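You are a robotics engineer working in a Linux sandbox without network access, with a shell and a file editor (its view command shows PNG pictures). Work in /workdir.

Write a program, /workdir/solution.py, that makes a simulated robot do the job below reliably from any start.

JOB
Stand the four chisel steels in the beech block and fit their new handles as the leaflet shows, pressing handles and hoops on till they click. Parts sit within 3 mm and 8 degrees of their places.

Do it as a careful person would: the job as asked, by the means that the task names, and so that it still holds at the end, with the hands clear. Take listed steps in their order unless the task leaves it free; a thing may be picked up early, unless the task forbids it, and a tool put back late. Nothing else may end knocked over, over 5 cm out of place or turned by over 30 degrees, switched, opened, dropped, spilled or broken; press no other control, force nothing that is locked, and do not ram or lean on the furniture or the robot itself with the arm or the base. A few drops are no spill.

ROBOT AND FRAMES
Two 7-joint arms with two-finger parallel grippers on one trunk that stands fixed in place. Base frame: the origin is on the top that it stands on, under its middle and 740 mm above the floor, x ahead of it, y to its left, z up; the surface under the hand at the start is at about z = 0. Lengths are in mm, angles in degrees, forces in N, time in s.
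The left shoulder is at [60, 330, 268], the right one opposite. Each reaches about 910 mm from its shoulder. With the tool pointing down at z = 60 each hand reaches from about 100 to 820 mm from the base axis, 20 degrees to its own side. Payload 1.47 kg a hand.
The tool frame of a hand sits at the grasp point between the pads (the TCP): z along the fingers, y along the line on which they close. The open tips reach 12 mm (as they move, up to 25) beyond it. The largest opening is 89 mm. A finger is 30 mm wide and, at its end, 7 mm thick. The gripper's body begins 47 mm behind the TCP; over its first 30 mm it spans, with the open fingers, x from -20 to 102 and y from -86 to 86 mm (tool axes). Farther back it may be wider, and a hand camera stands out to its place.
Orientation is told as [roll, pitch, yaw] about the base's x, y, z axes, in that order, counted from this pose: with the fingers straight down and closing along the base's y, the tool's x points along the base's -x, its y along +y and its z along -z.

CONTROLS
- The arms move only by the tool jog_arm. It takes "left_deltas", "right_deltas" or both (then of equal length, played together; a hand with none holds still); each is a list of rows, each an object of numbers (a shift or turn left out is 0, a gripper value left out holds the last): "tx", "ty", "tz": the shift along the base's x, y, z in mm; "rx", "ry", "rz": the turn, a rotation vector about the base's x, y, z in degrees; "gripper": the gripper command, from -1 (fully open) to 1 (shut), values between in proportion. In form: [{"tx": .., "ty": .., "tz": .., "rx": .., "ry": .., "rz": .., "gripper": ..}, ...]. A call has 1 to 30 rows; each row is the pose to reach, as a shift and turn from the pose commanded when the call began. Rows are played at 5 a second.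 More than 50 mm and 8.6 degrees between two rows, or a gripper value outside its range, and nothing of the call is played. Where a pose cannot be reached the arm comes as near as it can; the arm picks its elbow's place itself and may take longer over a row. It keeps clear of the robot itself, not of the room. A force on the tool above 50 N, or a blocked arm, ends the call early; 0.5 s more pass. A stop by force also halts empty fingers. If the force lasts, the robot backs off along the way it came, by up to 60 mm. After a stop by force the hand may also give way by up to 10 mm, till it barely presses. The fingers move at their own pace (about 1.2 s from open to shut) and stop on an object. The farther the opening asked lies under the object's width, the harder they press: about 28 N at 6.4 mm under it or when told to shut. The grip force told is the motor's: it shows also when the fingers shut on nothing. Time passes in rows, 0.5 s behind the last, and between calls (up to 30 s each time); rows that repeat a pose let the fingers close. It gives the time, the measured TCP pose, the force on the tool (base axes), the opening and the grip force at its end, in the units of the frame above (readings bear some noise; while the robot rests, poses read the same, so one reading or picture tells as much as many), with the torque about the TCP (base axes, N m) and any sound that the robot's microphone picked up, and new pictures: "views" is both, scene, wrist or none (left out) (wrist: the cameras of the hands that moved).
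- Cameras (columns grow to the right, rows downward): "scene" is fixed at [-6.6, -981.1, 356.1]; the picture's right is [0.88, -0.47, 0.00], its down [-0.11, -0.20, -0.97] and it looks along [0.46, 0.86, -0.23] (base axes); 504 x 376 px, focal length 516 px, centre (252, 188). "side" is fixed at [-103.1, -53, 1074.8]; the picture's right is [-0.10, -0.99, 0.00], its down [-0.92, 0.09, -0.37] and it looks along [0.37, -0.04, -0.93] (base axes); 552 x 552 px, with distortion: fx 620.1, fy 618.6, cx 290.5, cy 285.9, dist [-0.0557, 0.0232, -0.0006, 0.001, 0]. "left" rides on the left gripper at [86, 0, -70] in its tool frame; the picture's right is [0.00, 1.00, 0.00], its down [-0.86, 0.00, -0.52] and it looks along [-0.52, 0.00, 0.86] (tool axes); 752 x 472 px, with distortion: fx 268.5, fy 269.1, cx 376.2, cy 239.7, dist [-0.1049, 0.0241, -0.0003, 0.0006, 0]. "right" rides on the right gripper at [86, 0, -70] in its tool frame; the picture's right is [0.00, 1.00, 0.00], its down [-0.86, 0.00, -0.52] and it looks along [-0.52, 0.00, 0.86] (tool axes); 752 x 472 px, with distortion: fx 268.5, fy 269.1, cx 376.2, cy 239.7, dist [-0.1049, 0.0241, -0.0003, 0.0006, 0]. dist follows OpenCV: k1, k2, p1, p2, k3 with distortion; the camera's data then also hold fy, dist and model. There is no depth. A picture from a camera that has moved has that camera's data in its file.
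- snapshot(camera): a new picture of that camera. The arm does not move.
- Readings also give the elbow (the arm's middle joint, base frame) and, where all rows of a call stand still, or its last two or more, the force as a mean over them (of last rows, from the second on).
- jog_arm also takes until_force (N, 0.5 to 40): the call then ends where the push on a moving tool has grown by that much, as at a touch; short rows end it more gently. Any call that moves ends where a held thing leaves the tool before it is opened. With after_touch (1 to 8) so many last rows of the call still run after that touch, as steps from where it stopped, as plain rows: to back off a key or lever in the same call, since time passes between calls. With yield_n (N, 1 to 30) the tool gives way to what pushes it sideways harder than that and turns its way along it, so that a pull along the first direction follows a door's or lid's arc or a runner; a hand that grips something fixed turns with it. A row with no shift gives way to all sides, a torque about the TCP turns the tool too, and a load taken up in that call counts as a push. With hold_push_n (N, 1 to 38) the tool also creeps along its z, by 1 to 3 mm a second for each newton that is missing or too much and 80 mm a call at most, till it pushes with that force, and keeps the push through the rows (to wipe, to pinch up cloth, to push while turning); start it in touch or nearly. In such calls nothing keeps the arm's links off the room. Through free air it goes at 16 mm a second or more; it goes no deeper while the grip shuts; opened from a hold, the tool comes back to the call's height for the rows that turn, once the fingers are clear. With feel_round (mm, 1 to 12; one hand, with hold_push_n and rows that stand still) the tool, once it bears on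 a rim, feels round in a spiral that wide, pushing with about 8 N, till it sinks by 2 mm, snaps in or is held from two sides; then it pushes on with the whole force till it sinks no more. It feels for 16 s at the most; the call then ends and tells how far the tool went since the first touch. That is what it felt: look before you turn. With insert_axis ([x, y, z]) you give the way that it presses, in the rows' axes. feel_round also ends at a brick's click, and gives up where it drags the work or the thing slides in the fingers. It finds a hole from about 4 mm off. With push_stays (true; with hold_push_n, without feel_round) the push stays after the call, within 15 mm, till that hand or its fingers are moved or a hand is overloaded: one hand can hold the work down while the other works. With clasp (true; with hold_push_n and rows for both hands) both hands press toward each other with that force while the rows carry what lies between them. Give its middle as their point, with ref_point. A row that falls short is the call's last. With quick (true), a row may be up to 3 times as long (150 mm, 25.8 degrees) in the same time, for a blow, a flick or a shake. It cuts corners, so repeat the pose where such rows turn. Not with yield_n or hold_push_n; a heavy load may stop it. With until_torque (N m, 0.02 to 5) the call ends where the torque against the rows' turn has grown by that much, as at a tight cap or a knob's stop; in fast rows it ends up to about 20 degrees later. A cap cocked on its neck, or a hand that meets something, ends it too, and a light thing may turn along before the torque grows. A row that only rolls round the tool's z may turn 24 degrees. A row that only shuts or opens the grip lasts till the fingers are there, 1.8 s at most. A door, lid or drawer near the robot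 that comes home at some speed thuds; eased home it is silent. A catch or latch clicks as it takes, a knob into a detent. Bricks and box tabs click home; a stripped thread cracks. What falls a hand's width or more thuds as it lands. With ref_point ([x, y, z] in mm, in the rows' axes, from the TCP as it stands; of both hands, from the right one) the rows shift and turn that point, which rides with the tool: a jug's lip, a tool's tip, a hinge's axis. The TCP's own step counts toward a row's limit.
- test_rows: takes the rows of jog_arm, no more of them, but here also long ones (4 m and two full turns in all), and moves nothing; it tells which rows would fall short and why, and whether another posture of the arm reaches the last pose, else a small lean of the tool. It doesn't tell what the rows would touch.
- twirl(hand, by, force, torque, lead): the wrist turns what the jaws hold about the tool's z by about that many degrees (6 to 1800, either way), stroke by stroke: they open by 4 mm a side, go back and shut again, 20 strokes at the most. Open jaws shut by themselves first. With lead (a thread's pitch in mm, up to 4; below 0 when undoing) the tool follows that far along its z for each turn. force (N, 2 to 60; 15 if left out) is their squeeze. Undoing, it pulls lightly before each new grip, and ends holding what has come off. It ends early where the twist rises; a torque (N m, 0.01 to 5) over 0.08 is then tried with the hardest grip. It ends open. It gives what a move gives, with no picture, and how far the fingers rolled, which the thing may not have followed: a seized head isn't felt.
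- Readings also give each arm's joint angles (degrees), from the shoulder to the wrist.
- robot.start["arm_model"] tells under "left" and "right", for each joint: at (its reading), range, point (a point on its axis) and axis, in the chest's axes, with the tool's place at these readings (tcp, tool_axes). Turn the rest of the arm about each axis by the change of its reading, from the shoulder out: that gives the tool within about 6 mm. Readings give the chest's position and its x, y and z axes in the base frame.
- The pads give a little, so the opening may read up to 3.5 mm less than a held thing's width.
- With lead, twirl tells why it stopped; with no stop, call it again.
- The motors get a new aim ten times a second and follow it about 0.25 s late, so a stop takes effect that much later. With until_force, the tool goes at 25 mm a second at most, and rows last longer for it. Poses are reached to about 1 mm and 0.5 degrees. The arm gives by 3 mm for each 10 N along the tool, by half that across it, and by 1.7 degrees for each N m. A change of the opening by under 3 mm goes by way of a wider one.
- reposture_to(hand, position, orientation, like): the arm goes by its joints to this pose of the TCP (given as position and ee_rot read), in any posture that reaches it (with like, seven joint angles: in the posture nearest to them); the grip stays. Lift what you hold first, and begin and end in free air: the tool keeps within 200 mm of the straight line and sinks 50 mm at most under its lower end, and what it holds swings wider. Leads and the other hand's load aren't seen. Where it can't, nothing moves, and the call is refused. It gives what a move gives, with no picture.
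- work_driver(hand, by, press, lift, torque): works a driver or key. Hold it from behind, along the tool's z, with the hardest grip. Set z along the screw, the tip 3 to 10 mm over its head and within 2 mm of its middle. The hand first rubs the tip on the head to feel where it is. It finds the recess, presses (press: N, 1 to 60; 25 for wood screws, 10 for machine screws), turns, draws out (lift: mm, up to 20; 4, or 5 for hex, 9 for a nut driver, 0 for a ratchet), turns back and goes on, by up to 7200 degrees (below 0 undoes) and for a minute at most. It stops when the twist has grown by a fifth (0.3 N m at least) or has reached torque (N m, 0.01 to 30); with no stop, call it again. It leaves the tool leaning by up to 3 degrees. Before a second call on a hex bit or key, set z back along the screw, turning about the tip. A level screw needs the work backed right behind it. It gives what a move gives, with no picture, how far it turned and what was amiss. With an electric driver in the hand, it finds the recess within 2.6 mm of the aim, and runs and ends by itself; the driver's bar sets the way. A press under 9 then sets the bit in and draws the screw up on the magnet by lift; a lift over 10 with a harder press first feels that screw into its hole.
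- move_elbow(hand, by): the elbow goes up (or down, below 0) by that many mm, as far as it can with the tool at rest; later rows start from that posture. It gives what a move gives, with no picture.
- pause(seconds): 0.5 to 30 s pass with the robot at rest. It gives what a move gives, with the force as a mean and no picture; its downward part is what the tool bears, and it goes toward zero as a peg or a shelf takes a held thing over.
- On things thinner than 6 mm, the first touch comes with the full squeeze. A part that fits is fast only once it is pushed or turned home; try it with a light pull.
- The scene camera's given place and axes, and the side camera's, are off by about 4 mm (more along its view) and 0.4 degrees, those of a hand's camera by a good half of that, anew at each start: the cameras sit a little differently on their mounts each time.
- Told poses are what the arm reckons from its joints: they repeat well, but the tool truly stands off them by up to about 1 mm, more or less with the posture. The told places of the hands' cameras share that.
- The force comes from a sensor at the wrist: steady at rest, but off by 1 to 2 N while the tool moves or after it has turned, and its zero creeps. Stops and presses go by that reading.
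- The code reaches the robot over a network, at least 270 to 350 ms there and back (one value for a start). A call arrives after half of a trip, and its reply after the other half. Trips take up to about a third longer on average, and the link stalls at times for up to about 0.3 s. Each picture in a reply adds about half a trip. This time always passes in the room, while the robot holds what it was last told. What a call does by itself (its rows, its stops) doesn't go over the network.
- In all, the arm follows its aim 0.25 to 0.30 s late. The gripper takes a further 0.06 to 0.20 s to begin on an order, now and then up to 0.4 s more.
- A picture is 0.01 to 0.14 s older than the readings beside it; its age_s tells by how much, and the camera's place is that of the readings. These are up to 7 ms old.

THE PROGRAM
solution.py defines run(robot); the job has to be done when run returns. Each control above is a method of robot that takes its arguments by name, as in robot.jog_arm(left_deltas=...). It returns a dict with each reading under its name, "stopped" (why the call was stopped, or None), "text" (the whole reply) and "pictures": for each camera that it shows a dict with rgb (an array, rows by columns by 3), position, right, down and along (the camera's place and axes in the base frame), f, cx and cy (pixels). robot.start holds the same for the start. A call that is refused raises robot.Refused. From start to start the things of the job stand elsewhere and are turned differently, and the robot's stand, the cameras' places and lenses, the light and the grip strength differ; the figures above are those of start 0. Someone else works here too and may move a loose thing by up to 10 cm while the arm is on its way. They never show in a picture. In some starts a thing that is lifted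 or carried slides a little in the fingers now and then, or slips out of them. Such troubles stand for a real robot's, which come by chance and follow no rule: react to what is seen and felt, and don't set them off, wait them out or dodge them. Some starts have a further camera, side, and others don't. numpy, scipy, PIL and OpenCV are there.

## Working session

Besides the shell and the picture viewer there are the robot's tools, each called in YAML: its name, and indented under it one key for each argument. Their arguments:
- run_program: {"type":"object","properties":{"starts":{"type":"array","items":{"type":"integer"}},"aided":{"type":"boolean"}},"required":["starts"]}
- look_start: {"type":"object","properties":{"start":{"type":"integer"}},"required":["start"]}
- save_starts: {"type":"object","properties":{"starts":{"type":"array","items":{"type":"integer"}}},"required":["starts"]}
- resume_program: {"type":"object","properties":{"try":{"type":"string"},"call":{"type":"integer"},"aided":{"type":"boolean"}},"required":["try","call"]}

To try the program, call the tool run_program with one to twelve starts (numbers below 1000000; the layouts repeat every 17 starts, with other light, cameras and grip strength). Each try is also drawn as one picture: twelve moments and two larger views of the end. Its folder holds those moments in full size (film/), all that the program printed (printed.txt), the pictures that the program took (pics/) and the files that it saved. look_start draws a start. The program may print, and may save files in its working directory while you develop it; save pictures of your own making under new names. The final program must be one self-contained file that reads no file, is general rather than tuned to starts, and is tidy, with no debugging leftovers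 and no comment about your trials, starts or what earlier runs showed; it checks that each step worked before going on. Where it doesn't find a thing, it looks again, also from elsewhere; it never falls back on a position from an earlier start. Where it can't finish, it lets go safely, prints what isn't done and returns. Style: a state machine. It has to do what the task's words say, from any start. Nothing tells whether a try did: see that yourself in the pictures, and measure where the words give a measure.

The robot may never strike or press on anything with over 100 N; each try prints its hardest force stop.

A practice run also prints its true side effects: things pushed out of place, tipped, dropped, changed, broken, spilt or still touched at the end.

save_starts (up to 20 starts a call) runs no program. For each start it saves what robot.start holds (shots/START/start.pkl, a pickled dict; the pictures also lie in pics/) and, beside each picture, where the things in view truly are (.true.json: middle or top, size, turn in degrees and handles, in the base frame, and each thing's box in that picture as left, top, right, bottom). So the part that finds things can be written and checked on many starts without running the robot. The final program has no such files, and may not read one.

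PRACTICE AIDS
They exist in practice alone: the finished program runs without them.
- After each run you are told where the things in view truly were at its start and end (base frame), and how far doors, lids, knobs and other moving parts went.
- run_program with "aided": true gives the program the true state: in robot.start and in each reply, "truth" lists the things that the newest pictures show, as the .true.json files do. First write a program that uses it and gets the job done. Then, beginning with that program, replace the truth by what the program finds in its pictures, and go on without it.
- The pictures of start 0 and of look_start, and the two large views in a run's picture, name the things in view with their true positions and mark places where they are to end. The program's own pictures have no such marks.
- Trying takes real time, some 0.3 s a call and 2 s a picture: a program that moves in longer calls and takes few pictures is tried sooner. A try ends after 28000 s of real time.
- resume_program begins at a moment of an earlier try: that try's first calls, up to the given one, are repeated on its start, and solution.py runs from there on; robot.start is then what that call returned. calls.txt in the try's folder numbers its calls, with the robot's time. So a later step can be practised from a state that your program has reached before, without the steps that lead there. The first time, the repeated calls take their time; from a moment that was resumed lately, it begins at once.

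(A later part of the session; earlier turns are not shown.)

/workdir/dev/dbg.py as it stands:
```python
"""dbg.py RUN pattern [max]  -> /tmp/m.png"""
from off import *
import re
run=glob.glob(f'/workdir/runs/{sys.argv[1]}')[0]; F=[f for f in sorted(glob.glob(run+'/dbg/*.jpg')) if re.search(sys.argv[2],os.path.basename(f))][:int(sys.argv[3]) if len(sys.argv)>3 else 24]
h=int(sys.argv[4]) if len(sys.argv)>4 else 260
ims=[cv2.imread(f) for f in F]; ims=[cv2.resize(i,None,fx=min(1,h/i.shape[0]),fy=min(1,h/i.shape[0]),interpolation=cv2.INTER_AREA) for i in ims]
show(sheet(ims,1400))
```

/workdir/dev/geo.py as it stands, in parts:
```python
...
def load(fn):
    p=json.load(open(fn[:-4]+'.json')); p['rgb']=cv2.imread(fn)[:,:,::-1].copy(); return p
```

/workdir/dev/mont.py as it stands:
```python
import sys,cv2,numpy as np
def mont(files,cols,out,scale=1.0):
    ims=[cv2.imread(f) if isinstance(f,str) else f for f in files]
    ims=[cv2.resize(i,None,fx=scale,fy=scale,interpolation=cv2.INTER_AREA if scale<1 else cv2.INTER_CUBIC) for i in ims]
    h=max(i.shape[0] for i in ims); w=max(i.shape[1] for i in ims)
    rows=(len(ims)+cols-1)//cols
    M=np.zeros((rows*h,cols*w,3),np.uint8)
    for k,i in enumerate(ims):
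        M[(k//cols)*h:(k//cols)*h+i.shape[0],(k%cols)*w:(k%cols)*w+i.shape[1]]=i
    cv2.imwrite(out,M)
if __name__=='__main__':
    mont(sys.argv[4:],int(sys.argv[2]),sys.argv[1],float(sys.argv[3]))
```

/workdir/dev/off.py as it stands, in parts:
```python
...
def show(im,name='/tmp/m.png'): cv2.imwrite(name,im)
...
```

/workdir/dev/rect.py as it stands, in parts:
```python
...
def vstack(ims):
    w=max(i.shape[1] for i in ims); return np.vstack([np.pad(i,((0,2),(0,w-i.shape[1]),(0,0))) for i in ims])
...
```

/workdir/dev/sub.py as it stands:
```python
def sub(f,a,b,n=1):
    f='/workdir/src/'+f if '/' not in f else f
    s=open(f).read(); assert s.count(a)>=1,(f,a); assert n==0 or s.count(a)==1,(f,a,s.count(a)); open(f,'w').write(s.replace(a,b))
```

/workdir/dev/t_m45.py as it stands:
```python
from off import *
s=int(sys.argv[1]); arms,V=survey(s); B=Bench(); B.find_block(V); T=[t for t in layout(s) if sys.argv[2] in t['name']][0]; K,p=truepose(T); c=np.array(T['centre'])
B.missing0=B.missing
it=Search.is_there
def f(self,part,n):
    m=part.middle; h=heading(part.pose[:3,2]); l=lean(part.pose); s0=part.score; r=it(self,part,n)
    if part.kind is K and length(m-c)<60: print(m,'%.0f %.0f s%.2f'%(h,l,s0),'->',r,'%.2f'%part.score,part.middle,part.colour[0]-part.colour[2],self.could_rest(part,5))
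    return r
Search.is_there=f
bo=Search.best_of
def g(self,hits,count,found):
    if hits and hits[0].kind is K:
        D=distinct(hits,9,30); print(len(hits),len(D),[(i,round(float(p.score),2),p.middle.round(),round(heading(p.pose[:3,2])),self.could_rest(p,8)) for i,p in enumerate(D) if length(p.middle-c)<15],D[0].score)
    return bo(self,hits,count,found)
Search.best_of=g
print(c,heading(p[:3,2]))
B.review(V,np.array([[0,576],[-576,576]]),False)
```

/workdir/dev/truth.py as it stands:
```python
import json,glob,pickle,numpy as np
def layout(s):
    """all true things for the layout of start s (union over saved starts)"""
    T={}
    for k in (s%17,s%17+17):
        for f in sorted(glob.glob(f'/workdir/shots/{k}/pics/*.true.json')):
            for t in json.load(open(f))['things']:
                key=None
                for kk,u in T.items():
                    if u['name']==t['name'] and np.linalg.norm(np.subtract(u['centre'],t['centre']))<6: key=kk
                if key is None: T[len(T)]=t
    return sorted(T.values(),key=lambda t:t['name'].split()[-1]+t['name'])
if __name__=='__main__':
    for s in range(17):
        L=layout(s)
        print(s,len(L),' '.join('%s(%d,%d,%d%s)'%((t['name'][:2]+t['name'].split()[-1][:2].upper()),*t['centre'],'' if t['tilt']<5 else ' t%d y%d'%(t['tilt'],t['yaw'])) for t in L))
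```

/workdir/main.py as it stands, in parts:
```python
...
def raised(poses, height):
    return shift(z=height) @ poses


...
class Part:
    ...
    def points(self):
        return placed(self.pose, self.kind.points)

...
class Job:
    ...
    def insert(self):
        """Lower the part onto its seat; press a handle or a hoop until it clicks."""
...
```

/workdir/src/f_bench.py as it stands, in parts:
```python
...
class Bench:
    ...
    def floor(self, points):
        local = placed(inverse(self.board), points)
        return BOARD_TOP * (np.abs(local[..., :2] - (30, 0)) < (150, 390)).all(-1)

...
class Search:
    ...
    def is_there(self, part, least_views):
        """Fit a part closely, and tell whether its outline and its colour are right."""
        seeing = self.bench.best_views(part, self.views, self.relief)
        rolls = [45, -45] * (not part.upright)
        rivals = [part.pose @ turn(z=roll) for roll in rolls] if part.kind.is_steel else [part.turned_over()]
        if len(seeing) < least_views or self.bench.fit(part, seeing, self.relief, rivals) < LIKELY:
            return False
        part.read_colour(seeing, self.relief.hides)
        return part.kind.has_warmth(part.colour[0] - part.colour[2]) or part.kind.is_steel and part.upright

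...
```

```bash
cd /workdir; python - <<'E'
import sys; sys.path.insert(0,'dev')
from sub import sub
sub('f_bench.py','''        if len(seeing) < least_views or''','''        sunk = (self.bench.floor(part.points) - part.points[:, 2]).max()
        rivals += [raised(part.pose, min(sunk, 6))] * bool(sunk > 2)
        if len(seeing) < least_views or''')
E
bash dev/build.sh; cd dev; python t_m45.py 44 broadest | tail -4; cat ../solution.py
```

```text
[460.5  274.5   14.67] -22 79 s0.19 -> True 0.48 [457.71 272.    18.34] 0.09763813018798828 True
[505.5  253.5   11.48] 90 93 s0.19 -> False 0.14 [504.91 252.68  11.6 ] 0.0 True
[454.5  268.5   11.48] -22 93 s0.18 -> True 0.50 [456.2  271.59  17.85] 0.09844017028808594 True
[505.5  241.5   14.67] 90 79 s0.16 -> False 0.09 [506.29 241.89  15.67] 0.0 True
import sys; sys.path.insert(0,'/workdir'); sys.path.insert(0,'/workdir/dev')
import main, hooks
def run(robot):
    S,log,done=hooks.install(main)
    try: main.run(robot)
    except S['Abort']: print('ABORTED')
    finally: done()
```

run_program:
  starts: [51,52,57,60,64,65]
  aided: true

```text
start 51: the program ran to its end; ended at 1131 s after 516 calls; force stops 0; side effects: none; picture: runs/020_start51/film.png
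truly, at the start (base frame, mm): narrow chisel steel middle [469.0, 135.0, 88.0], turned -90.0 degrees; brass ferrule middle [468.0, 275.0, 20.0], turned -151.0 degrees; medium chisel steel middle [389.0, 215.0, 88.0], turned -90.0 degrees; brass ferrule middle [503.0, 96.0, 20.0], turned 45.0 degrees; wide chisel steel middle [469.0, 215.0, 88.0], turned -90.0 degrees; brass ferrule middle [233.0, -12.0, 20.0], turned -133.0 degrees; broadest chisel steel middle [483.0, 26.0, 19.0], turned -176.0 degrees; brass ferrule middle [166.0, 217.0, 8.0], turned -59.0 degrees; ash handle middle [351.0, -335.0, 69.0], turned -56.0 degrees; steel hoop middle [434.0, -87.0, 18.0], turned -14.0 degrees; boxwood handle middle [482.0, -314.0, 69.0], turned 111.0 degrees; steel hoop middle [523.0, -434.0, 14.0], turned -63.0 degrees; stained handle middle [158.0, -248.0, 15.0], turned -92.0 degrees; steel hoop middle [323.0, -442.0, 18.0], turned -139.0 degrees; walnut handle middle [259.0, -429.0, 69.0], turned 76.0 degrees; steel hoop middle [243.0, -140.0, 18.0], turned 48.0 degrees
truly, at the end (base frame, mm): narrow chisel steel middle [337.0, 17.0, 100.0], turned -90.0 degrees; brass ferrule middle [338.0, -139.0, 148.0], turned 163.0 degrees; medium chisel steel middle [336.0, -60.0, 100.0], turned -89.0 degrees; brass ferrule middle [338.0, -216.0, 148.0], turned 6.0 degrees; wide chisel steel middle [337.0, -139.0, 100.0], turned -90.0 degrees; brass ferrule middle [338.0, 17.0, 148.0], turned -147.0 degrees; broadest chisel steel middle [337.0, -217.0, 100.0], turned -90.0 degrees; brass ferrule middle [337.0, -61.0, 148.0], turned -75.0 degrees; ash handle middle [340.0, 17.0, 199.0], turned -5.0 degrees; steel hoop middle [339.0, -60.0, 249.0], turned 0.0 degrees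; boxwood handle middle [338.0, -60.0, 200.0], turned 157.0 degrees; steel hoop middle [341.0, -217.0, 249.0], turned 96.0 degrees; stained handle middle [339.0, -139.0, 200.0], turned 152.0 degrees; steel hoop middle [341.0, 17.0, 249.0], turned -63.0 degrees; walnut handle middle [340.0, -217.0, 199.0], turned 76.0 degrees; steel hoop middle [341.0, -139.0, 249.0], turned 63.0 degrees
#57 the 10 mm steel stopped 41 mm short of its seat
#63 the 10 mm steel stopped 41 mm short of its seat
#70 the 10 mm steel stopped 41 mm short of its seat
#76 the 10 mm steel stopped 41 mm short of its seat
#82 the 10 mm steel stopped 41 mm short of its seat
#516 All four chisels are fitted.
13 troubles calls 516 t 1131 cpu 65 MB 219

start 52: the program ran to its end; ended at 732 s after 267 calls; force stops 0; side effects: none; picture: runs/020_start52/film.png
truly, at the start (base frame, mm): narrow chisel steel middle [419.0, 385.0, 88.0], turned -90.0 degrees; brass ferrule middle [314.0, 557.0, 8.0], turned -158.0 degrees; medium chisel steel middle [339.0, 465.0, 88.0], turned -90.0 degrees; brass ferrule middle [200.0, 133.0, 20.0], turned 141.0 degrees; wide chisel steel middle [419.0, 465.0, 88.0], turned -90.0 degrees; brass ferrule middle [379.0, 509.0, 20.0], turned -171.0 degrees; broadest chisel steel middle [458.0, 86.0, 19.0], turned -175.0 degrees; brass ferrule middle [397.0, 153.0, 20.0], turned 154.0 degrees; ash handle middle [123.0, -9.0, 57.0], turned 42.0 degrees; steel hoop middle [90.0, -209.0, 6.0], turned 66.0 degrees; boxwood handle middle [515.0, -101.0, 57.0], turned 74.0 degrees; steel hoop middle [410.0, 57.0, 18.0], turned 84.0 degrees; stained handle middle [459.0, -139.0, 69.0], turned -158.0 degrees; steel hoop middle [172.0, 219.0, 18.0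], turned -173.0 degrees; walnut handle middle [382.0, -140.0, 69.0], turned 137.0 degrees; steel hoop middle [364.0, 84.0, 18.0], turned -26.0 degrees
truly, at the end (base frame, mm): narrow chisel steel middle [286.0, 267.0, 100.0], turned -90.0 degrees; brass ferrule middle [314.0, 557.0, 8.0], turned -158.0 degrees; medium chisel steel middle [286.0, 189.0, 100.0], turned -90.0 degrees; brass ferrule middle [200.0, 133.0, 20.0], turned 142.0 degrees; wide chisel steel middle [286.0, 111.0, 100.0], turned -89.0 degrees; brass ferrule middle [379.0, 509.0, 20.0], turned -171.0 degrees; broadest chisel steel middle [319.0, 31.0, 72.0], turned 90.0 degrees; brass ferrule middle [397.0, 153.0, 20.0], turned 154.0 degrees; ash handle middle [123.0, -9.0, 57.0], turned 42.0 degrees; steel hoop middle [90.0, -209.0, 6.0], turned 66.0 degrees; boxwood handle middle [515.0, -101.0, 57.0], turned 74.0 degrees; steel hoop middle [410.0, 57.0, 18.0], turned 85.0 degrees; stained handle middle [459.0, -139.0, 69.0], turned -158.0 degrees; steel hoop middle [172.0, 219.0, 18.0], turned -173.0 degrees; walnut handle middle [382.0, -140.0, 69.0], turned 137.0 degrees; steel hoop middle [364.0, 84.0, 18.0], turned -26.0 degrees
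#106 align: the 30 mm steel doesn't show in the fingers
#117 a 30 mm steel is not where it was
#267 Not done: ferrule in slot 1, handle in slot 1, hoop in slot 1, ferrule in slot 2
2 troubles calls 267 t 732 cpu 240 MB 239

start 57: the program ran to its end; ended at 1005 s after 457 calls; force stops 0; side effects: hoop is still touched; picture: runs/020_start57/film.png
truly, at the start (base frame, mm): narrow chisel steel middle [469.0, 235.0, 88.0], turned -90.0 degrees; brass ferrule middle [263.0, 346.0, 20.0], turned 100.0 degrees; medium chisel steel middle [389.0, 315.0, 88.0], turned -90.0 degrees; brass ferrule middle [251.0, -27.0, 20.0], turned -47.0 degrees; wide chisel steel middle [469.0, 315.0, 88.0], turned -90.0 degrees; brass ferrule middle [242.0, 198.0, 20.0], turned -90.0 degrees; broadest chisel steel middle [217.0, 154.0, 15.0], turned -123.0 degrees; brass ferrule middle [422.0, 13.0, 20.0], turned -170.0 degrees; ash handle middle [534.0, -252.0, 57.0], turned -85.0 degrees; steel hoop middle [471.0, -340.0, 18.0], turned -104.0 degrees; boxwood handle middle [496.0, -133.0, 69.0], turned -96.0 degrees; steel hoop middle [182.0, -341.0, 6.0], turned -85.0 degrees; stained handle middle [171.0, -171.0, 57.0], turned 102.0 degrees; steel hoop middle [244.0, -96.0, 18.0], turned -145.0 degrees; walnut handle middle [433.0, -47.0, 69.0], turned 2.0 degrees; steel hoop middle [371.0, -220.0, 18.0], turned -156.0 degrees
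truly, at the end (base frame, mm): narrow chisel steel middle [337.0, 117.0, 100.0], turned -90.0 degrees; brass ferrule middle [338.0, 117.0, 148.0], turned 55.0 degrees; medium chisel steel middle [337.0, 39.0, 100.0], turned -90.0 degrees; brass ferrule middle [338.0, 39.0, 148.0], turned -48.0 degrees; wide chisel steel middle [337.0, -39.0, 100.0], turned -90.0 degrees; brass ferrule middle [338.0, -116.0, 148.0], turned -120.0 degrees; broadest chisel steel middle [337.0, -116.0, 100.0], turned 90.0 degrees; brass ferrule middle [338.0, -39.0, 148.0], turned 175.0 degrees; ash handle middle [340.0, 117.0, 199.0], turned -40.0 degrees; steel hoop middle [341.0, 39.0, 249.0], turned -44.0 degrees; boxwood handle middle [340.0, 39.0, 199.0], turned -96.0 degrees; steel hoop middle [341.0, -116.0, 248.0], turned 52.0 degrees; stained handle middle [340.0, -39.0, 199.0], turned 12.0 degrees; steel hoop middle [341.0, 117.0, 249.0], turned -145.0 degrees; walnut handle middle [340.0, -116.0, 199.0], turned -13.0 degrees; steel hoop middle [341.0, -39.0, 249.0], turned -126.0 degrees
#102 take: the fingers did not get hold of the 30 mm steel
#225 approach: the right arm can't get there
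#399 the hoop stopped 1 mm short of its seat
#407 the hoop stopped 1 mm short of its seat
#413 the hoop stopped 13 mm short of its seat
ABORTED
10 troubles calls 457 t 1005 cpu 60 MB 245

start 60: the program ran to its end; ended at 339 s after 157 calls; force stops 0; side effects: steel broadest is still touched; picture: runs/020_start60/film.png
truly, at the start (base frame, mm): narrow chisel steel middle [469.0, 385.0, 88.0], turned -90.0 degrees; brass ferrule middle [201.0, 119.0, 8.0], turned -102.0 degrees; medium chisel steel middle [389.0, 465.0, 88.0], turned -90.0 degrees; brass ferrule middle [397.0, 536.0, 20.0], turned -118.0 degrees; wide chisel steel middle [469.0, 465.0, 88.0], turned -90.0 degrees; brass ferrule middle [163.0, 367.0, 8.0], turned 171.0 degrees; broadest chisel steel middle [434.0, 217.0, 21.0], turned 133.0 degrees; brass ferrule middle [533.0, 464.0, 8.0], turned -45.0 degrees; ash handle middle [326.0, -194.0, 69.0], turned 3.0 degrees; steel hoop middle [125.0, 211.0, 6.0], turned -14.0 degrees; boxwood handle middle [432.0, 136.0, 69.0], turned 58.0 degrees; steel hoop middle [437.0, -295.0, 6.0], turned 178.0 degrees; stained handle middle [329.0, -49.0, 69.0], turned 54.0 degrees; steel hoop middle [229.0, 68.0, 18.0], turned -89.0 degrees; walnut handle middle [174.0, 64.0, 57.0], turned 57.0 degrees; steel hoop middle [412.0, -143.0, 18.0], turned 38.0 degrees
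truly, at the end (base frame, mm): narrow chisel steel middle [336.0, 267.0, 100.0], turned -91.0 degrees; brass ferrule middle [201.0, 119.0, 8.0], turned -102.0 degrees; medium chisel steel middle [335.0, 190.0, 100.0], turned -89.0 degrees; brass ferrule middle [397.0, 536.0, 20.0], turned -118.0 degrees; wide chisel steel middle [336.0, 111.0, 100.0], turned -89.0 degrees; brass ferrule middle [163.0, 367.0, 8.0], turned 171.0 degrees; broadest chisel steel middle [334.0, 34.0, 142.0], turned -79.0 degrees; brass ferrule middle [533.0, 464.0, 8.0], turned -45.0 degrees; ash handle middle [326.0, -194.0, 69.0], turned 3.0 degrees; steel hoop middle [125.0, 211.0, 6.0], turned -14.0 degrees; boxwood handle middle [432.0, 136.0, 69.0], turned 58.0 degrees; steel hoop middle [437.0, -295.0, 6.0], turned 178.0 degrees; stained handle middle [329.0, -49.0, 69.0], turned 54.0 degrees; steel hoop middle [229.0, 68.0, 18.0], turned -89.0 degrees; walnut handle middle [174.0, 64.0, 57.0], turned 57.0 degrees; steel hoop middle [412.0, -143.0, 18.0], turned 38.0 degrees
#108 the 30 mm steel stopped 42 mm short of its seat
#114 the 30 mm steel stopped 42 mm short of its seat
#121 the 30 mm steel stopped 42 mm short of its seat
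#127 the 30 mm steel stopped 42 mm short of its seat
#133 the 30 mm steel stopped 42 mm short of its seat
ABORTED
8 troubles calls 157 t 339 cpu 40 MB 221

start 64: the program ran to its end; ended at 1152 s after 508 calls; force stops 0; side effects: none; picture: runs/020_start64/film.png
truly, at the start (base frame, mm): narrow chisel steel middle [469.0, 335.0, 88.0], turned -90.0 degrees; brass ferrule middle [185.0, 388.0, 8.0], turned -116.0 degrees; medium chisel steel middle [389.0, 415.0, 88.0], turned -90.0 degrees; brass ferrule middle [285.0, 447.0, 20.0], turned -110.0 degrees; wide chisel steel middle [469.0, 415.0, 88.0], turned -90.0 degrees; brass ferrule middle [205.0, 118.0, 14.0], turned -52.0 degrees; broadest chisel steel middle [487.0, 29.0, 19.0], turned -27.0 degrees; brass ferrule middle [445.0, 112.0, 20.0], turned 49.0 degrees; ash handle middle [510.0, -61.0, 69.0], turned 7.0 degrees; steel hoop middle [223.0, -293.0, 14.0], turned 100.0 degrees; boxwood handle middle [187.0, -103.0, 57.0], turned -29.0 degrees; steel hoop middle [485.0, -242.0, 18.0], turned -1.0 degrees; stained handle middle [175.0, 82.0, 19.0], turned -67.0 degrees; steel hoop middle [330.0, -255.0, 18.0], turned -171.0 degrees; walnut handle middle [324.0, -311.0, 57.0], turned 14.0 degrees; steel hoop middle [237.0, -20.0, 18.0], turned -26.0 degrees
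truly, at the end (base frame, mm): narrow chisel steel middle [336.0, 217.0, 100.0], turned -90.0 degrees; brass ferrule middle [337.0, 62.0, 148.0], turned 169.0 degrees; medium chisel steel middle [336.0, 139.0, 100.0], turned -90.0 degrees; brass ferrule middle [338.0, 217.0, 148.0], turned -155.0 degrees; wide chisel steel middle [336.0, 61.0, 100.0], turned -90.0 degrees; brass ferrule middle [338.0, -17.0, 148.0], turned 122.0 degrees; broadest chisel steel middle [336.0, -17.0, 100.0], turned -90.0 degrees; brass ferrule middle [338.0, 139.0, 148.0], turned 48.0 degrees; ash handle middle [339.0, 217.0, 199.0], turned 38.0 degrees; steel hoop middle [341.0, -17.0, 249.0], turned 164.0 degrees; boxwood handle middle [339.0, 139.0, 200.0], turned 16.0 degrees; steel hoop middle [338.0, 61.0, 249.0], turned 43.0 degrees; stained handle middle [337.0, 61.0, 200.0], turned 121.0 degrees; steel hoop middle [340.0, 139.0, 249.0], turned -126.0 degrees; walnut handle middle [339.0, -17.0, 199.0], turned 59.0 degrees; steel hoop middle [341.0, 217.0, 249.0], turned 20.0 degrees
#221 approach: the right arm can't get there
#239 carry: no way found for the right arm
#508 All four chisels are fitted.
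2 troubles calls 508 t 1152 cpu 61 MB 239

start 65: the program ran to its end; ended at 911 s after 418 calls; force stops 0; side effects: none; picture: runs/020_start65/film.png
truly, at the start (base frame, mm): narrow chisel steel middle [419.0, 85.0, 88.0], turned -90.0 degrees; brass ferrule middle [139.0, -60.0, 8.0], turned 141.0 degrees; medium chisel steel middle [339.0, 165.0, 88.0], turned -90.0 degrees; brass ferrule middle [268.0, 251.0, 13.0], turned -150.0 degrees; wide chisel steel middle [419.0, 165.0, 88.0], turned -90.0 degrees; brass ferrule middle [334.0, 214.0, 20.0], turned 8.0 degrees; broadest chisel steel middle [161.0, -141.0, 15.0], turned -142.0 degrees; brass ferrule middle [429.0, -159.0, 20.0], turned -139.0 degrees; ash handle middle [368.0, -326.0, 69.0], turned -43.0 degrees; steel hoop middle [107.0, -123.0, 6.0], turned -10.0 degrees; boxwood handle middle [371.0, -176.0, 69.0], turned 133.0 degrees; steel hoop middle [25.0, -441.0, 6.0], turned 52.0 degrees; stained handle middle [371.0, -256.0, 69.0], turned 46.0 degrees; steel hoop middle [456.0, -270.0, 18.0], turned -14.0 degrees; walnut handle middle [224.0, -527.0, 69.0], turned 82.0 degrees; steel hoop middle [378.0, -119.0, 18.0], turned 12.0 degrees
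truly, at the end (base frame, mm): narrow chisel steel middle [286.0, -33.0, 100.0], turned -90.0 degrees; brass ferrule middle [283.0, -189.0, 148.0], turned 96.0 degrees; medium chisel steel middle [284.0, -111.0, 100.0], turned -90.0 degrees; brass ferrule middle [282.0, -267.0, 148.0], turned -173.0 degrees; wide chisel steel middle [284.0, -189.0, 100.0], turned -90.0 degrees; brass ferrule middle [286.0, -34.0, 148.0], turned -21.0 degrees; broadest chisel steel middle [284.0, -267.0, 100.0], turned -90.0 degrees; brass ferrule middle [283.0, -111.0, 148.0], turned -125.0 degrees; ash handle middle [287.0, -33.0, 200.0], turned 17.0 degrees; steel hoop middle [281.0, -111.0, 249.0], turned 5.0 degrees; boxwood handle middle [282.0, -111.0, 200.0], turned 147.0 degrees; steel hoop middle [280.0, -189.0, 249.0], turned -174.0 degrees; stained handle middle [281.0, -189.0, 200.0], turned 61.0 degrees; steel hoop middle [279.0, -267.0, 249.0], turned -13.0 degrees; walnut handle middle [281.0, -267.0, 199.0], turned 82.0 degrees; steel hoop middle [287.0, -33.0, 249.0], turned 28.0 degrees
#90 the 22 mm steel stopped 41 mm short of its seat
#418 All four chisels are fitted.
1 troubles calls 418 t 911 cpu 57 MB 220
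```

View /workdir/runs/020_start64/film.png

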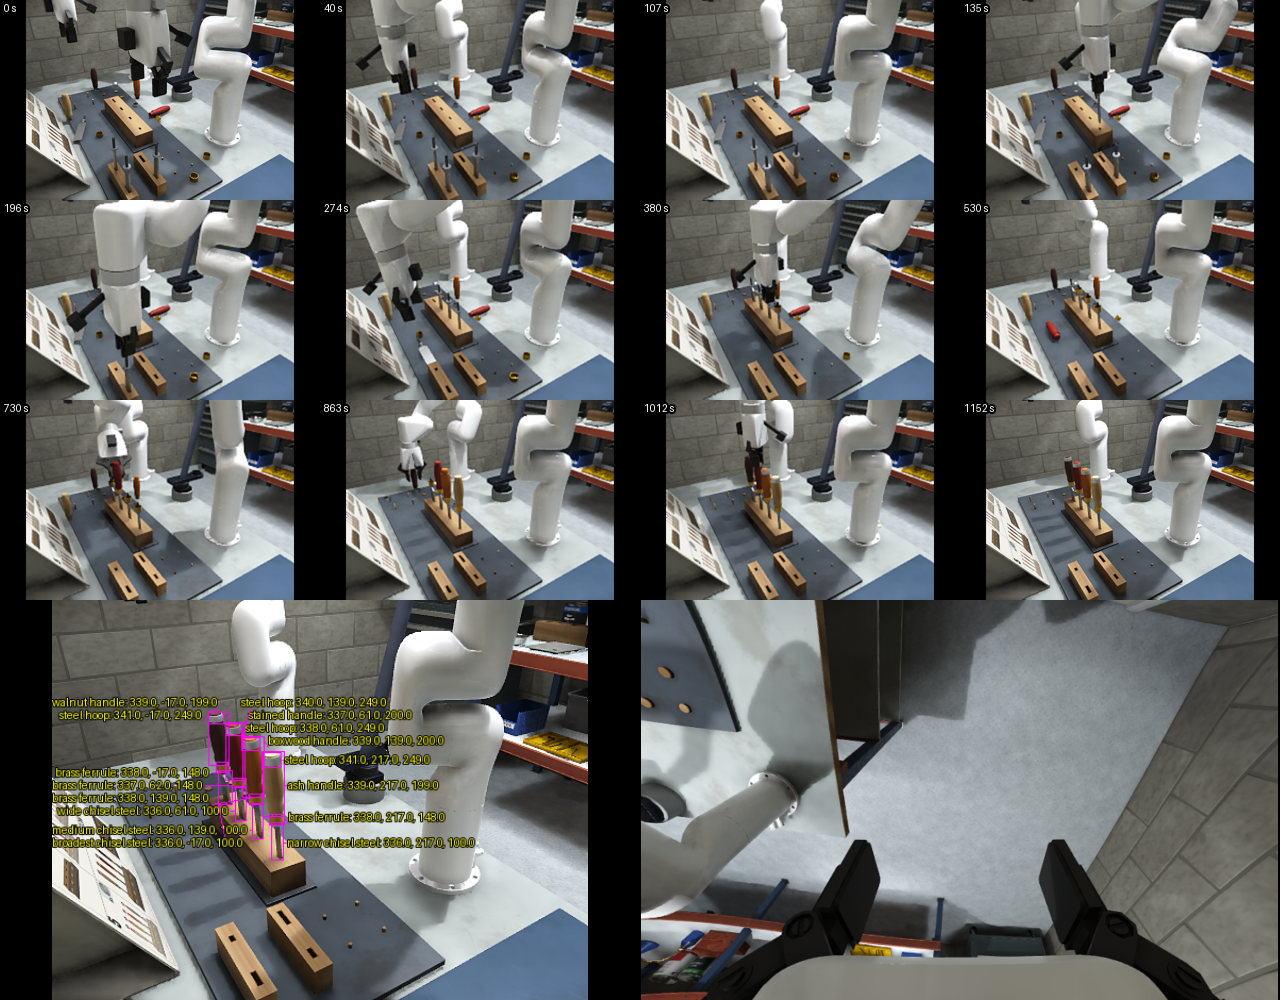

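```bash
cd /workdir; ls runs/020_start64/film | tail -5; ls start0/pics shots/0 shots/0/pics; python -c "
import json
d=json.load(open('shots/0/pics/000_side.true.json')); print(type(d), list(d) if isinstance(d,dict) else len(d)); print(json.dumps(d)[-1500:])"
```

```text
07_530s.png
08_730s.png
09_863s.png
10_1012s.png
11_1152s.png
shots/0:
pics
start.pkl

shots/0/pics:
000_left.json
000_left.png
000_left.true.json
000_right.json
000_right.png
000_right.true.json
000_scene.json
000_scene.png
000_scene.true.json
000_side.json
000_side.png
000_side.true.json

start0/pics:
000_left.json
000_left.png
000_right.json
000_right.png
000_scene.json
000_scene.png
000_side.json
000_side.png
<class 'dict'> ['time_s', 'things']
e", "centre": [166.0, 217.0, 8.0], "size": [23.0, 23.0, 16.0], "yaw": -59.0, "tilt": 0, "foot_top_z": [0.0, 16.0], "box": [112, 374, 128, 389]}, {"name": "ash handle", "centre": [351.0, -335.0, 69.0], "size": [32.0, 32.0, 114.0], "yaw": -56.0, "tilt": 0, "foot_top_z": [12.0, 127.0], "box": [409, 224, 433, 260]}, {"name": "steel hoop", "centre": [434.0, -87.0, 18.0], "size": [28.0, 27.0, 12.0], "yaw": -14.0, "tilt": 0, "foot_top_z": [12.0, 25.0], "box": [271, 219, 286, 235]}, {"name": "boxwood handle", "centre": [482.0, -314.0, 69.0], "size": [32.0, 32.0, 114.0], "yaw": 111.0, "tilt": 0, "foot_top_z": [12.0, 127.0], "box": [389, 161, 408, 200]}, {"name": "steel hoop", "centre": [523.0, -434.0, 14.0], "size": [28.0, 27.0, 12.0], "yaw": -63.0, "tilt": 40, "foot_top_z": [-3.0, 30.0], "box": [441, 168, 455, 179]}, {"name": "stained handle", "centre": [158.0, -248.0, 15.0], "size": [32.0, 32.0, 114.0], "yaw": -92.0, "tilt": 88, "foot_top_z": [-10.0, 39.0], "box": [374, 327, 397, 392]}, {"name": "steel hoop", "centre": [323.0, -442.0, 18.0], "size": [28.0, 27.0, 12.0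], "yaw": -139.0, "tilt": 0, "foot_top_z": [12.0, 25.0], "box": [466, 256, 482, 271]}, {"name": "walnut handle", "centre": [259.0, -429.0, 69.0], "size": [32.0, 32.0, 114.0], "yaw": 76.0, "tilt": 0, "foot_top_z": [12.0, 127.0], "box": [468, 267, 498, 301]}, {"name": "steel hoop", "centre": [243.0, -140.0, 18.0], "size": [28.0, 27.0, 12.0], "yaw": 48.0, "tilt": 0, "foot_top_z": [12.0, 25.0], "box": [311, 311, 326, 328]}]}
```

```bash
cd /workdir; sed -n '3,44p' runs/020_start51/log.txt | cut -c1-150; echo; grep -A32 "locate 30 mm" runs/020_start60/log.txt | cut -c1-150 | head -44
```

```text
#36 t73 locate 10 mm steel [469.6 136.4  87.7] -> slot 0
    fit 10 mm steel 1 0.55 [469.5 136.8  87.3] d [-0.1  0.4 -0.4] lean 1 TRUE[-0.5 -1.8  0.7] t1 y-90 my y-91
    plan 10 mm steel left 0.5 fit +1 +0 w 6.6 22.6
    fit 10 mm steel 1 0.48 [465.9 136.3  87.2] d [-3.5 -0.5 -0.1] lean 3 TRUE[ 3.1 -1.3  0.8] t1 y-90 my y-91
    fit 10 mm steel 1 0.48 [464.9 136.2  87.1] d [-1.  -0.1 -0.1] lean 4 TRUE[ 4.1 -1.2  0.9] t1 y-90 my y-90
    plan 10 mm steel left 0.4 fit -4 +0 w 6.6 22.6
    fit 10 mm steel 1 0.45 [464.8 136.4  87.1] d [-0.1  0.2 -0. ] lean 4 TRUE[ 4.2 -1.4  0.9] t1 y-90 my y-90
   #50 jog_arm 4  [470.1 136.9 154.7] F [-0.1  0.1 -0.2] w 22.4
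    held 0.49 [ 1.2 -0.8 -0. ] [0.  0.3 0. ] TRUE[ 5.  -0.6  1.8] t6 y-90 my y-90
    measure_seat 0.80 [0. 0. 0.] [-0.  0. -0.]
   #57 jog_arm 3 STOP row 6:  [337.3  16.4 208.4] F [0.1 0.1 0.5] w 6.8
!! the 10 mm steel stopped 41 mm short of its seat
    held 0.46 [-2.  -0.9 -0. ] [-0.1  0.1  1. ] TRUE[ 2.  -1.5  1.9] t5 y-90 my y-89
    LOOSE 0.49 [-0.6 -0.9  3.3] [-0.1  0.9  0.6] TRUE[ 2.6 -1.5 -1.4] t5 y-90 my y-89
    measure_seat 0.83 [-0.1  0.3  0. ] [-0.  0.  0.]
   #63 jog_arm 3 STOP row 6:  [334.4  16.7 208.6] F [ 0.  -0.1  0.3] w 6.8
!! the 10 mm steel stopped 41 mm short of its seat
    held 0.46 [ 1.2 -0.8 -0. ] [-0.2  0.1  0.4] TRUE[ 5.  -0.6  1.4] t6 y-91 my y-91
    measure_seat 0.82 [-0.1 -0.   0. ] [-0.  0.  0.]
    held 0.42 [ 1.2 -0.9 -0. ] [-0.2  0.   0.1] TRUE[ 4.8 -0.8  1.6] t5 y-91 my y-90
    LOOSE 0.45 [-1.2 -0.9  3.8] [-0.1 -0.4  0.4] TRUE[ 2.8 -0.8 -2.3] t5 y-91 my y-90
    measure_seat 0.79 [-0.  -0.1  0. ] [-0.  0.  0.]
   #70 jog_arm 3 STOP row 6:  [338.8  16.5 208.5] F [-0.3 -0.3  0.9] w 6.8
!! the 10 mm steel stopped 41 mm short of its seat
    held 0.41 [ 1.6 -0.6 -0. ] [-0.3  0.3  0.6] TRUE[ 4.7 -0.6  1.3] t5 y-90 my y-89
    measure_seat 0.78 [-0.2 -0.2  0. ] [-0.  0.  0.]
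   #76 jog_arm 3 STOP row 6:  [335.6  16.9 208.5] F [ 0.3 -0.1  0.5] w 6.8
!! the 10 mm steel stopped 41 mm short of its seat
    held 0.45 [ 1.2 -0.9 -0. ] [-0.  -0.  -0.3] TRUE[ 4.7 -1.3  0.8] t5 y-91 my y-91
    measure_seat 0.80 [0.  0.2 0. ] [-0.  0. -0.]
   #82 jog_arm 3 STOP row 6:  [336.8  18.1 208.5] F [ 0.2 -0.3  0.3] w 6.8
!! the 10 mm steel stopped 41 mm short of its seat
    held 0.44 [ 1.7 -0.9 -0. ] [-0.3 -0.1  0.5] TRUE[ 4.9 -1.1  1.8] t5 y-90 my y-89
    LOOSE 0.56 [-0.3 -1.2 -4.5] [-0.2  3.5 -0.4] TRUE[-0.3 -1.3  6.2] t5 y-90 my y-90
    measure_seat 0.81 [0.1 0.  0. ] [-0.  0. -0.]
    held 0.57 [ 1.5  0.2 -0. ] [ 0.2  0.5 -0.1] TRUE[ 0.9 -1.1  6.3] t1 y-90 my y-90
    measure_seat 0.80 [0.2 0.1 0. ] [-0.  0.  0.]
   #89 jog_arm 3 STOP row 8:  [339.   15.4 208.8] F [-0.1  0.1  0.4] w 6.8
   #90 jog_arm 8  [337.8  16.1 166.6] F [0.1 1.5 2.4] w 6.8
    check 0.53 [ -1.4  -0.2 -40.6] axis [ 2.1 -0.1] TRUE[-1.1 -0.6 -1. ] t1 y-89
#92 t203 locate 16 mm steel [389.3 216.2  87.6] -> slot 1
    fit 16 mm steel 1 0.61 [388.8 216.   87.3] d [-0.6 -0.2 -0.3] lean 1 TRUE[ 0.2 -1.   0.7] t1 y-90 my y-94

#91 t227 locate 30 mm steel [434.6 216.8  20.9] -> slot 3
    fit 30 mm steel 1 0.50 [435.3 217.   19.8] d [ 0.6  0.2 -1. ] lean 88 TRUE[-1.3 -0.   0.2] t89 y134
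    fit 30 mm steel 2 0.43 [434.8 216.6  21.1] d [-0.4 -0.5  1.3] lean 90 TRUE[-0.8  0.4 -1.1] t89 y134
    plan 30 mm steel left 8.2 fit +45 -44 w 30 46
   #101 jog_arm 4  [440.3 221.1  41.1] F [0.  0.2 0.2] w 46.3
    held 0.53 [-0.4  0.1  0.6] [-0.8 -1.6  6.3] TRUE[-0.9  0.6 -0. ] t3 y-74 my y-264
    measure_seat 0.80 [ 0.8  0.3 -0.1] [-0.   0.   0.1]
   #108 jog_arm 3 STOP row 5:  [355.7  31.2 149.5] F [ 0.2 -0.2  0.1] w 30.0
!! the 30 mm steel stopped 42 mm short of its seat
    held 0.45 [-1.7  0.5  0.1] [-0.1  0.  -2.1] TRUE[-2.9  0.9  0.2] t1 y-80 my y82
    LOOSE 0.50 [-3.   0.6 -0.1] [-0.1  0.6  6.8] TRUE[-4.1  1.1  0.3] t1 y-80 my y-269
    measure_seat 0.79 [-0.   0.2 -0. ] [-0.  0. -0.]
   #114 jog_arm 3 STOP row 5:  [354.5  34.6 149.1] F [-0.2  0.   0. ] w 30.0
!! the 30 mm steel stopped 42 mm short of its seat
    held 0.60 [0.  0.1 0.5] [-1.  -1.7  9.8] TRUE[-0.7  0.1 -0.6] t2 y-72 my y-258
    measure_seat 0.83 [-0.1  0.1 -0.1] [-0.   0.   0.1]
    held 0.50 [-0.6  0.5  0.2] [-0.3 -0.5  3.8] TRUE[-1.9  0.8 -0.5] t1 y-83 my y84
    measure_seat 0.80 [ 0.1 -0.2  0. ] [ 0.  0. -0.]
   #121 jog_arm 3 STOP row 5:  [357.3  32.6 149.3] F [0.  0.  0.1] w 30.0
!! the 30 mm steel stopped 42 mm short of its seat
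    held 0.46 [-1.3 -0.1  0.1] [-0.9  0.  -4.8] TRUE[-2.3  0.5 -0.1] t2 y-78 my y81
    measure_seat 0.81 [-0.  -0.1 -0. ] [-0.  0.  0.]
   #127 jog_arm 3 STOP row 5:  [353.4  34.8 149.1] F [ 0.3 -0.2  0.5] w 30.0
!! the 30 mm steel stopped 42 mm short of its seat
    held 0.57 [-0.3  0.1  0.5] [-0.9 -1.5  4.7] TRUE[-1.1 -0.4 -0.6] t2 y-69 my y-261
    measure_seat 0.80 [-0.2  0.1 -0.1] [-0.   0.  -0.1]
   #133 jog_arm 3 STOP row 5:  [355.4  32.6 149.5] F [-0.1 -0.2  0.6] w 30.0
!! the 30 mm steel stopped 42 mm short of its seat
    held 0.45 [-2.3 -0.2 -0.1] [-1.   0.5  6.4] TRUE[-3.4  0.4 -0. ] t1 y-78 my y-268
    measure_seat 0.83 [ 0.1  0.1 -0. ] [-0.  0.  0.]
    held 0.55 [-0.2  0.3  0.4] [-0.7 -1.1  6.3] TRUE[-1.1  0.7  0.1] t3 y-80 my y90
    measure_seat 0.80 [-0.1  0.2 -0. ] [-0.  0.  0.]
   #140 jog_arm 3 STOP row 5:  [355.5  30.3 149.5] F [0.2 0.  0.2] w 30.0
```

```bash
cd /workdir/dev; python dbg.py 020_start51 '0[5-7]._.*(held|loose|seat)' 8 330; cp /tmp/m.png /tmp/a.png; python dbg.py 020_start60 '1[0-3]._.*(held|loose)' 8 330;  python -c "
from off import *
show(vstack([cv2.imread('/tmp/a.png'),cv2.imread('/tmp/m.png')]))"
```

```text
(no output)
```

View /tmp/m.png

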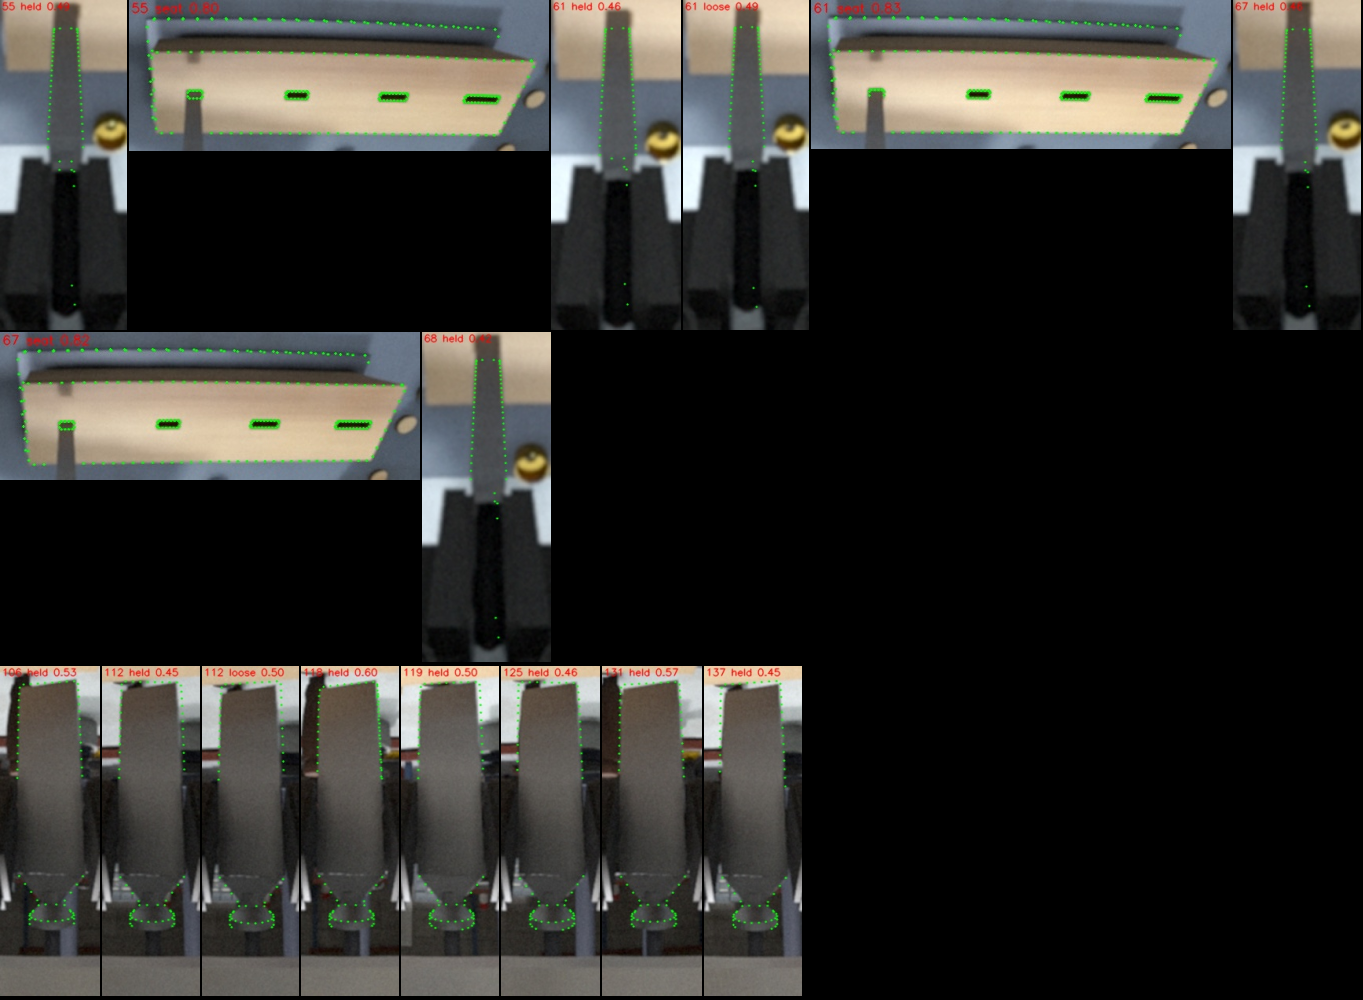

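```bash
cd /workdir; grep -A30 "locate 30 mm" runs/020_start52/log.txt | cut -c1-190 | head -34; echo; sed -n '/#38[0-9] t.*locate hoop/,$p' runs/020_start57/log.txt | cut -c1-150 | head -40; grep -B8 -A3 "did not get hold" runs/020_start57/log.txt | cut -c1-170
```

```text
#90 t226 locate 30 mm steel [457.5  86.7  18.8] -> slot 3
    fit 30 mm steel 1 0.73 [457.7  86.6  18.5] d [ 0.2 -0.2 -0.3] lean 86 TRUE[ 0.3 -0.6  0.5] t86 y-175
    fit 30 mm steel 2 0.73 [457.7  86.8  18.7] d [-0.1  0.2  0.1] lean 86 TRUE[ 0.3 -0.8  0.3] t86 y-175
    plan 30 mm steel left 7.8 fit +41 -45 w 6.6 22.6
   #100 jog_arm 4  [451.5 153.7  43.6] F [-0.1  0.2 -0.2] w 22.7
    held 0.24 [ 4.6 -0.8  0.3] [-0.6 -1.9 -1.4] TRUE[28.5  1.7  8.8] t35 y102 my y-91
    LOOSE 0.30 [-0.2 -0.3  4.6] [ 1.2 -2.1  0.9] TRUE[33.1 -0.6  4.5] t35 y102 my y-89
!! align: the 30 mm steel doesn't show in the fingers
#106 t261 recover
#106 t261 try_again
    held 0.21 [ 4.1 -0.5  0.1] [-0.6 -1.8  0. ] TRUE[27.7  0.5  9.3] t34 y102 my y-90
    LOOSE 0.31 [ 0.  -0.5  4.7] [0.3 9.2 0. ]  my y-90
    measure_seat 0.87 [-0.1  0.9  0. ] [0.  0.  0.1]
    held 0.29 [1.6 0.  0.1] [ 0.4 -1.9  0.4] TRUE[36.8  0.   9.2] t41 y102 my y-89
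    measure_seat 0.87 [ 0.3 -0.1  0. ] [ 0.  0. -0.]
    held 0.16 [ 2.8 -0.7  0.1] [-0.7 -0.9 -0.1] TRUE[36.9  0.7  7.6] t39 y101 my y-90
    LOOSE 0.34 [-0.1 -0.3 -1.6] [1.3 9.5 0.9]  my y-89
    measure_seat 0.85 [-0.4  0.2 -0. ] [ 0.  0. -0.]
   #115 jog_arm 3  [261.5  36.2 151.6] F [-0.4  0.  -1.1] w 6.8
    check 0.26 [ -1.6   1.8 -42.3] axis [ 2.1 -0.9] 
!! a 30 mm steel is not where it was
#117 t284 search_nearby
    is_in_place 0.78 [ 0.5 -0.8 -0.1] [ 0.   0.  -0.1]
    is_in_place 0.81 [ 0.   0.6 -0.2] [ 0. -0. -0.]
    found han(514,-100,0)0.76 han(122,-8,0)0.76 han(381,-139,0)0.74 han(458,-138,0)0.70 fer(396,153,0)0.82 fer(199,133,0)0.76 fer(378,509,0)0.75 fer(314,557,0)0.71 hoo(363,84,0)0.82 hoo(409,
#128 t319 survey
    is_in_place 0.84 [ 0.5 -1.1 -0.1] [-0.   0.  -0.1]
    is_in_place 0.87 [ 0.1 -0.1  0. ] [-0.  0. -0.]
    found han(514,-100,0)0.76 han(122,-8,0)0.76 han(381,-139,0)0.74 han(458,-138,0)0.70 fer(396,153,0)0.82 fer(199,133,0)0.76 fer(378,509,0)0.75 fer(314,557,0)0.71 hoo(363,84,0)0.82 hoo(409,
#162 t400 survey
    is_in_place 0.82 [ 0.4 -1.  -0.1] [ 0.  -0.  -0.1]

#380 t848 locate hoop [ 182.9 -340.4    6. ] -> slot 3
    fit hoop 1 0.62 [ 182.6 -341.1    6.3] d [-0.3 -0.7  0.3] lean 0 TRUE[-0.6  0.1 -0.3] t180
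    fit hoop 2 0.63 [ 183.2 -341.2    6.3] d [ 0.6 -0.1 -0. ] lean 0 TRUE[-1.2  0.2 -0.3] t180
    orient hoop lean 0  conv 0.00 -> 0.00 TRUE[-1.2  0.2 -0.3] t180
    plan hoop right 6.2 fit -30 -31 w 27.6 43.6
    fit hoop 1 0.54 [ 184.6 -341.3    6.3] d [ 1.4 -0.1  0. ] lean 0 TRUE[-2.6  0.3 -0.3] t180
   #390 jog_arm 4  [ 186.3 -342.    32.2] F [0.2 0.  0.1] w 43.7
    held 0.49 [ 0.9 -0.  -0.2] [-0.2 -0.3  0. ] TRUE[-0.8 -1.   0.5] t178
    LOOSE 0.52 [ 2.3 -0.1 -0.7] [-0.1  0.3 -0. ] TRUE[ 0.2 -0.1  1. ] t178
    measure_seat 0.71 [ -0.7   0.6 -42.1] axis [1.9 0.1] TRUE[-0.   0.2  0.5] t2
   #397 jog_arm 3 STOP row 11:  [ 344.9 -115.3  274.3] F [-0.1  0.1  0.6] w 27.7
   #398 jog_arm 8 STOP row 4:  [ 344.4 -114.8  274.3] F [0.  0.3 0.5] w 27.7
   #399 jog_arm 14 STOP row 5:  [ 345.3 -114.4  274.1] F [-0.1  0.2  0.9] w 27.7
!! the hoop stopped 1 mm short of its seat
    held 0.65 [ 1.3  0.  -0.2] [ 0.1 -0.6  0. ] TRUE[-1.  -0.1 -0. ] t178
    measure_seat 0.69 [ -0.7   1.  -41.9] axis [ 1.8 -0.1] TRUE[0.4 0.2 0.3] t2
   #405 jog_arm 3 STOP row 11:  [ 344.7 -118.   274.2] F [ 0.  -0.1  0.4] w 27.7
   #406 jog_arm 8 STOP row 4:  [ 344.7 -117.7  274. ] F [0.2 0.  0.4] w 27.7
   #407 jog_arm 14 STOP row 4:  [ 345.7 -117.9  274.1] F [-0.2 -0.3  0.7] w 27.7
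!! the hoop stopped 1 mm short of its seat
    held 0.51 [ 2.3  0.1 -0.1] [-0.1 -0.6  0. ] TRUE[0.1 0.2 0.4] t178
    LOOSE 0.57 [ 0.4 -0.1  6.1] [ 0.9 15.7  0.1] TRUE[-1.1  3.6 -6. ] t178
    measure_seat 0.69 [ -0.2   0.6 -41.9] axis [1.6 0.1] TRUE[0.2 0.1 0.3] t2
   #413 jog_arm 3 STOP row 6:  [ 344.4 -120.4  286.6] F [-1.7 -0.7 -1.1] w 27.7
!! the hoop stopped 13 mm short of its seat
    held 0.44 [ 1.6 -0.2 -0.2] [ 0.4 -0.6 -0. ] TRUE[-0.3 -1.  -0.2] t179
    measure_seat 0.66 [ -0.5   1.1 -42.1] axis [1.9 0. ] TRUE[-0.2 -0.2  0.5] t2
   #419 jog_arm 3 STOP row 11:  [ 341.2 -113.8  274.2] F [0.  0.1 0.4] w 27.7
   #420 jog_arm 8 STOP row 4:  [ 341.  -113.4  274.2] F [-0.4  0.3  0.2] w 27.7
   #421 jog_arm 14 STOP row 5:  [ 340.9 -113.   274.2] F [-0.2 -0.1  0.9] w 27.3
!! the hoop stopped 1 mm short of its seat
    held 0.42 [ 2.1  0.1 -0.1] [ 0.  -0.5  0. ] TRUE[ 0.4 -0.3  0.7] t178
    LOOSE 0.45 [ 2.2  0.2 -0.2] [-0.1 -1.2 -0. ] TRUE[ 0.2 -0.4  0.7] t178
    measure_seat 0.64 [ -0.4   1.  -42. ] axis [1.8 0.1] TRUE[-0.2 -0.2  0.4] t2
   #427 jog_arm 3 STOP row 11:  [ 339.  -114.6  274.1] F [-0.3 -0.4  0.4] w 27.3
   #428 jog_arm 8 STOP row 4:  [ 339.  -113.8  274.3] F [-1.2 -0.3  0.2] w 27.3
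   #429 jog_arm 14  [ 339.1 -113.1  274. ] F [-1.5 -1.7 10.7] w 27.3
!! the hoop stopped 1 mm short of its seat
    held 0.61 [ 2.9 -0.7 -0. ] [-0.3 -0.2 -0. ] TRUE[-1.1 -0.3  0.4] t178
    measure_seat 0.67 [ -0.8   0.7 -41.9] axis [1.9 0.2] TRUE[ 0.1 -0.2  0.3] t2
    measure_seat 0.89 [-0.1 -0.2  0. ] [ 0. -0. -0.]
   #86 jog_arm 3 STOP row 23:  [336.3 -39.8 166.7] F [ 0.   0.1 -0.1] w 6.6
    check 0.57 [ -1.4   0.1 -41.3] axis [1.5 0. ] TRUE[ 0.5  0.5 -0.2] t1 y-90
#88 t213 locate 30 mm steel [217.2 154.5  14.5] -> slot 3
    fit 30 mm steel 1 0.58 [217.6 154.2  14.4] d [ 0.4 -0.4 -0.1] lean 90 TRUE[-0.6 -0.2  0.6] t90 y-123
    fit 30 mm steel 2 0.68 [217.4 154.1  13.9] d [-0.2 -0.1 -0.5] lean 90 TRUE[-0.4 -0.1  1.1] t90 y-123
    plan 30 mm steel right 14.6 PARK [489.1   0.9  13.4] +0 -4 w 30 46
   #101 jog_arm 4  [217.  154.   39.5] F [0.2 0.2 0.1] w 45.6
!! take: the fingers did not get hold of the 30 mm steel
#102 t250 recover
#104 t254 search_nearby
    is_in_place 0.84 [0.2 0.5 0.4] [-0.  -0.   0.1]
```

```bash
cd /workdir/dev; python dbg.py 020_start52 '(09|10|11)._.*' 10 330
```

```text
(no output)
```

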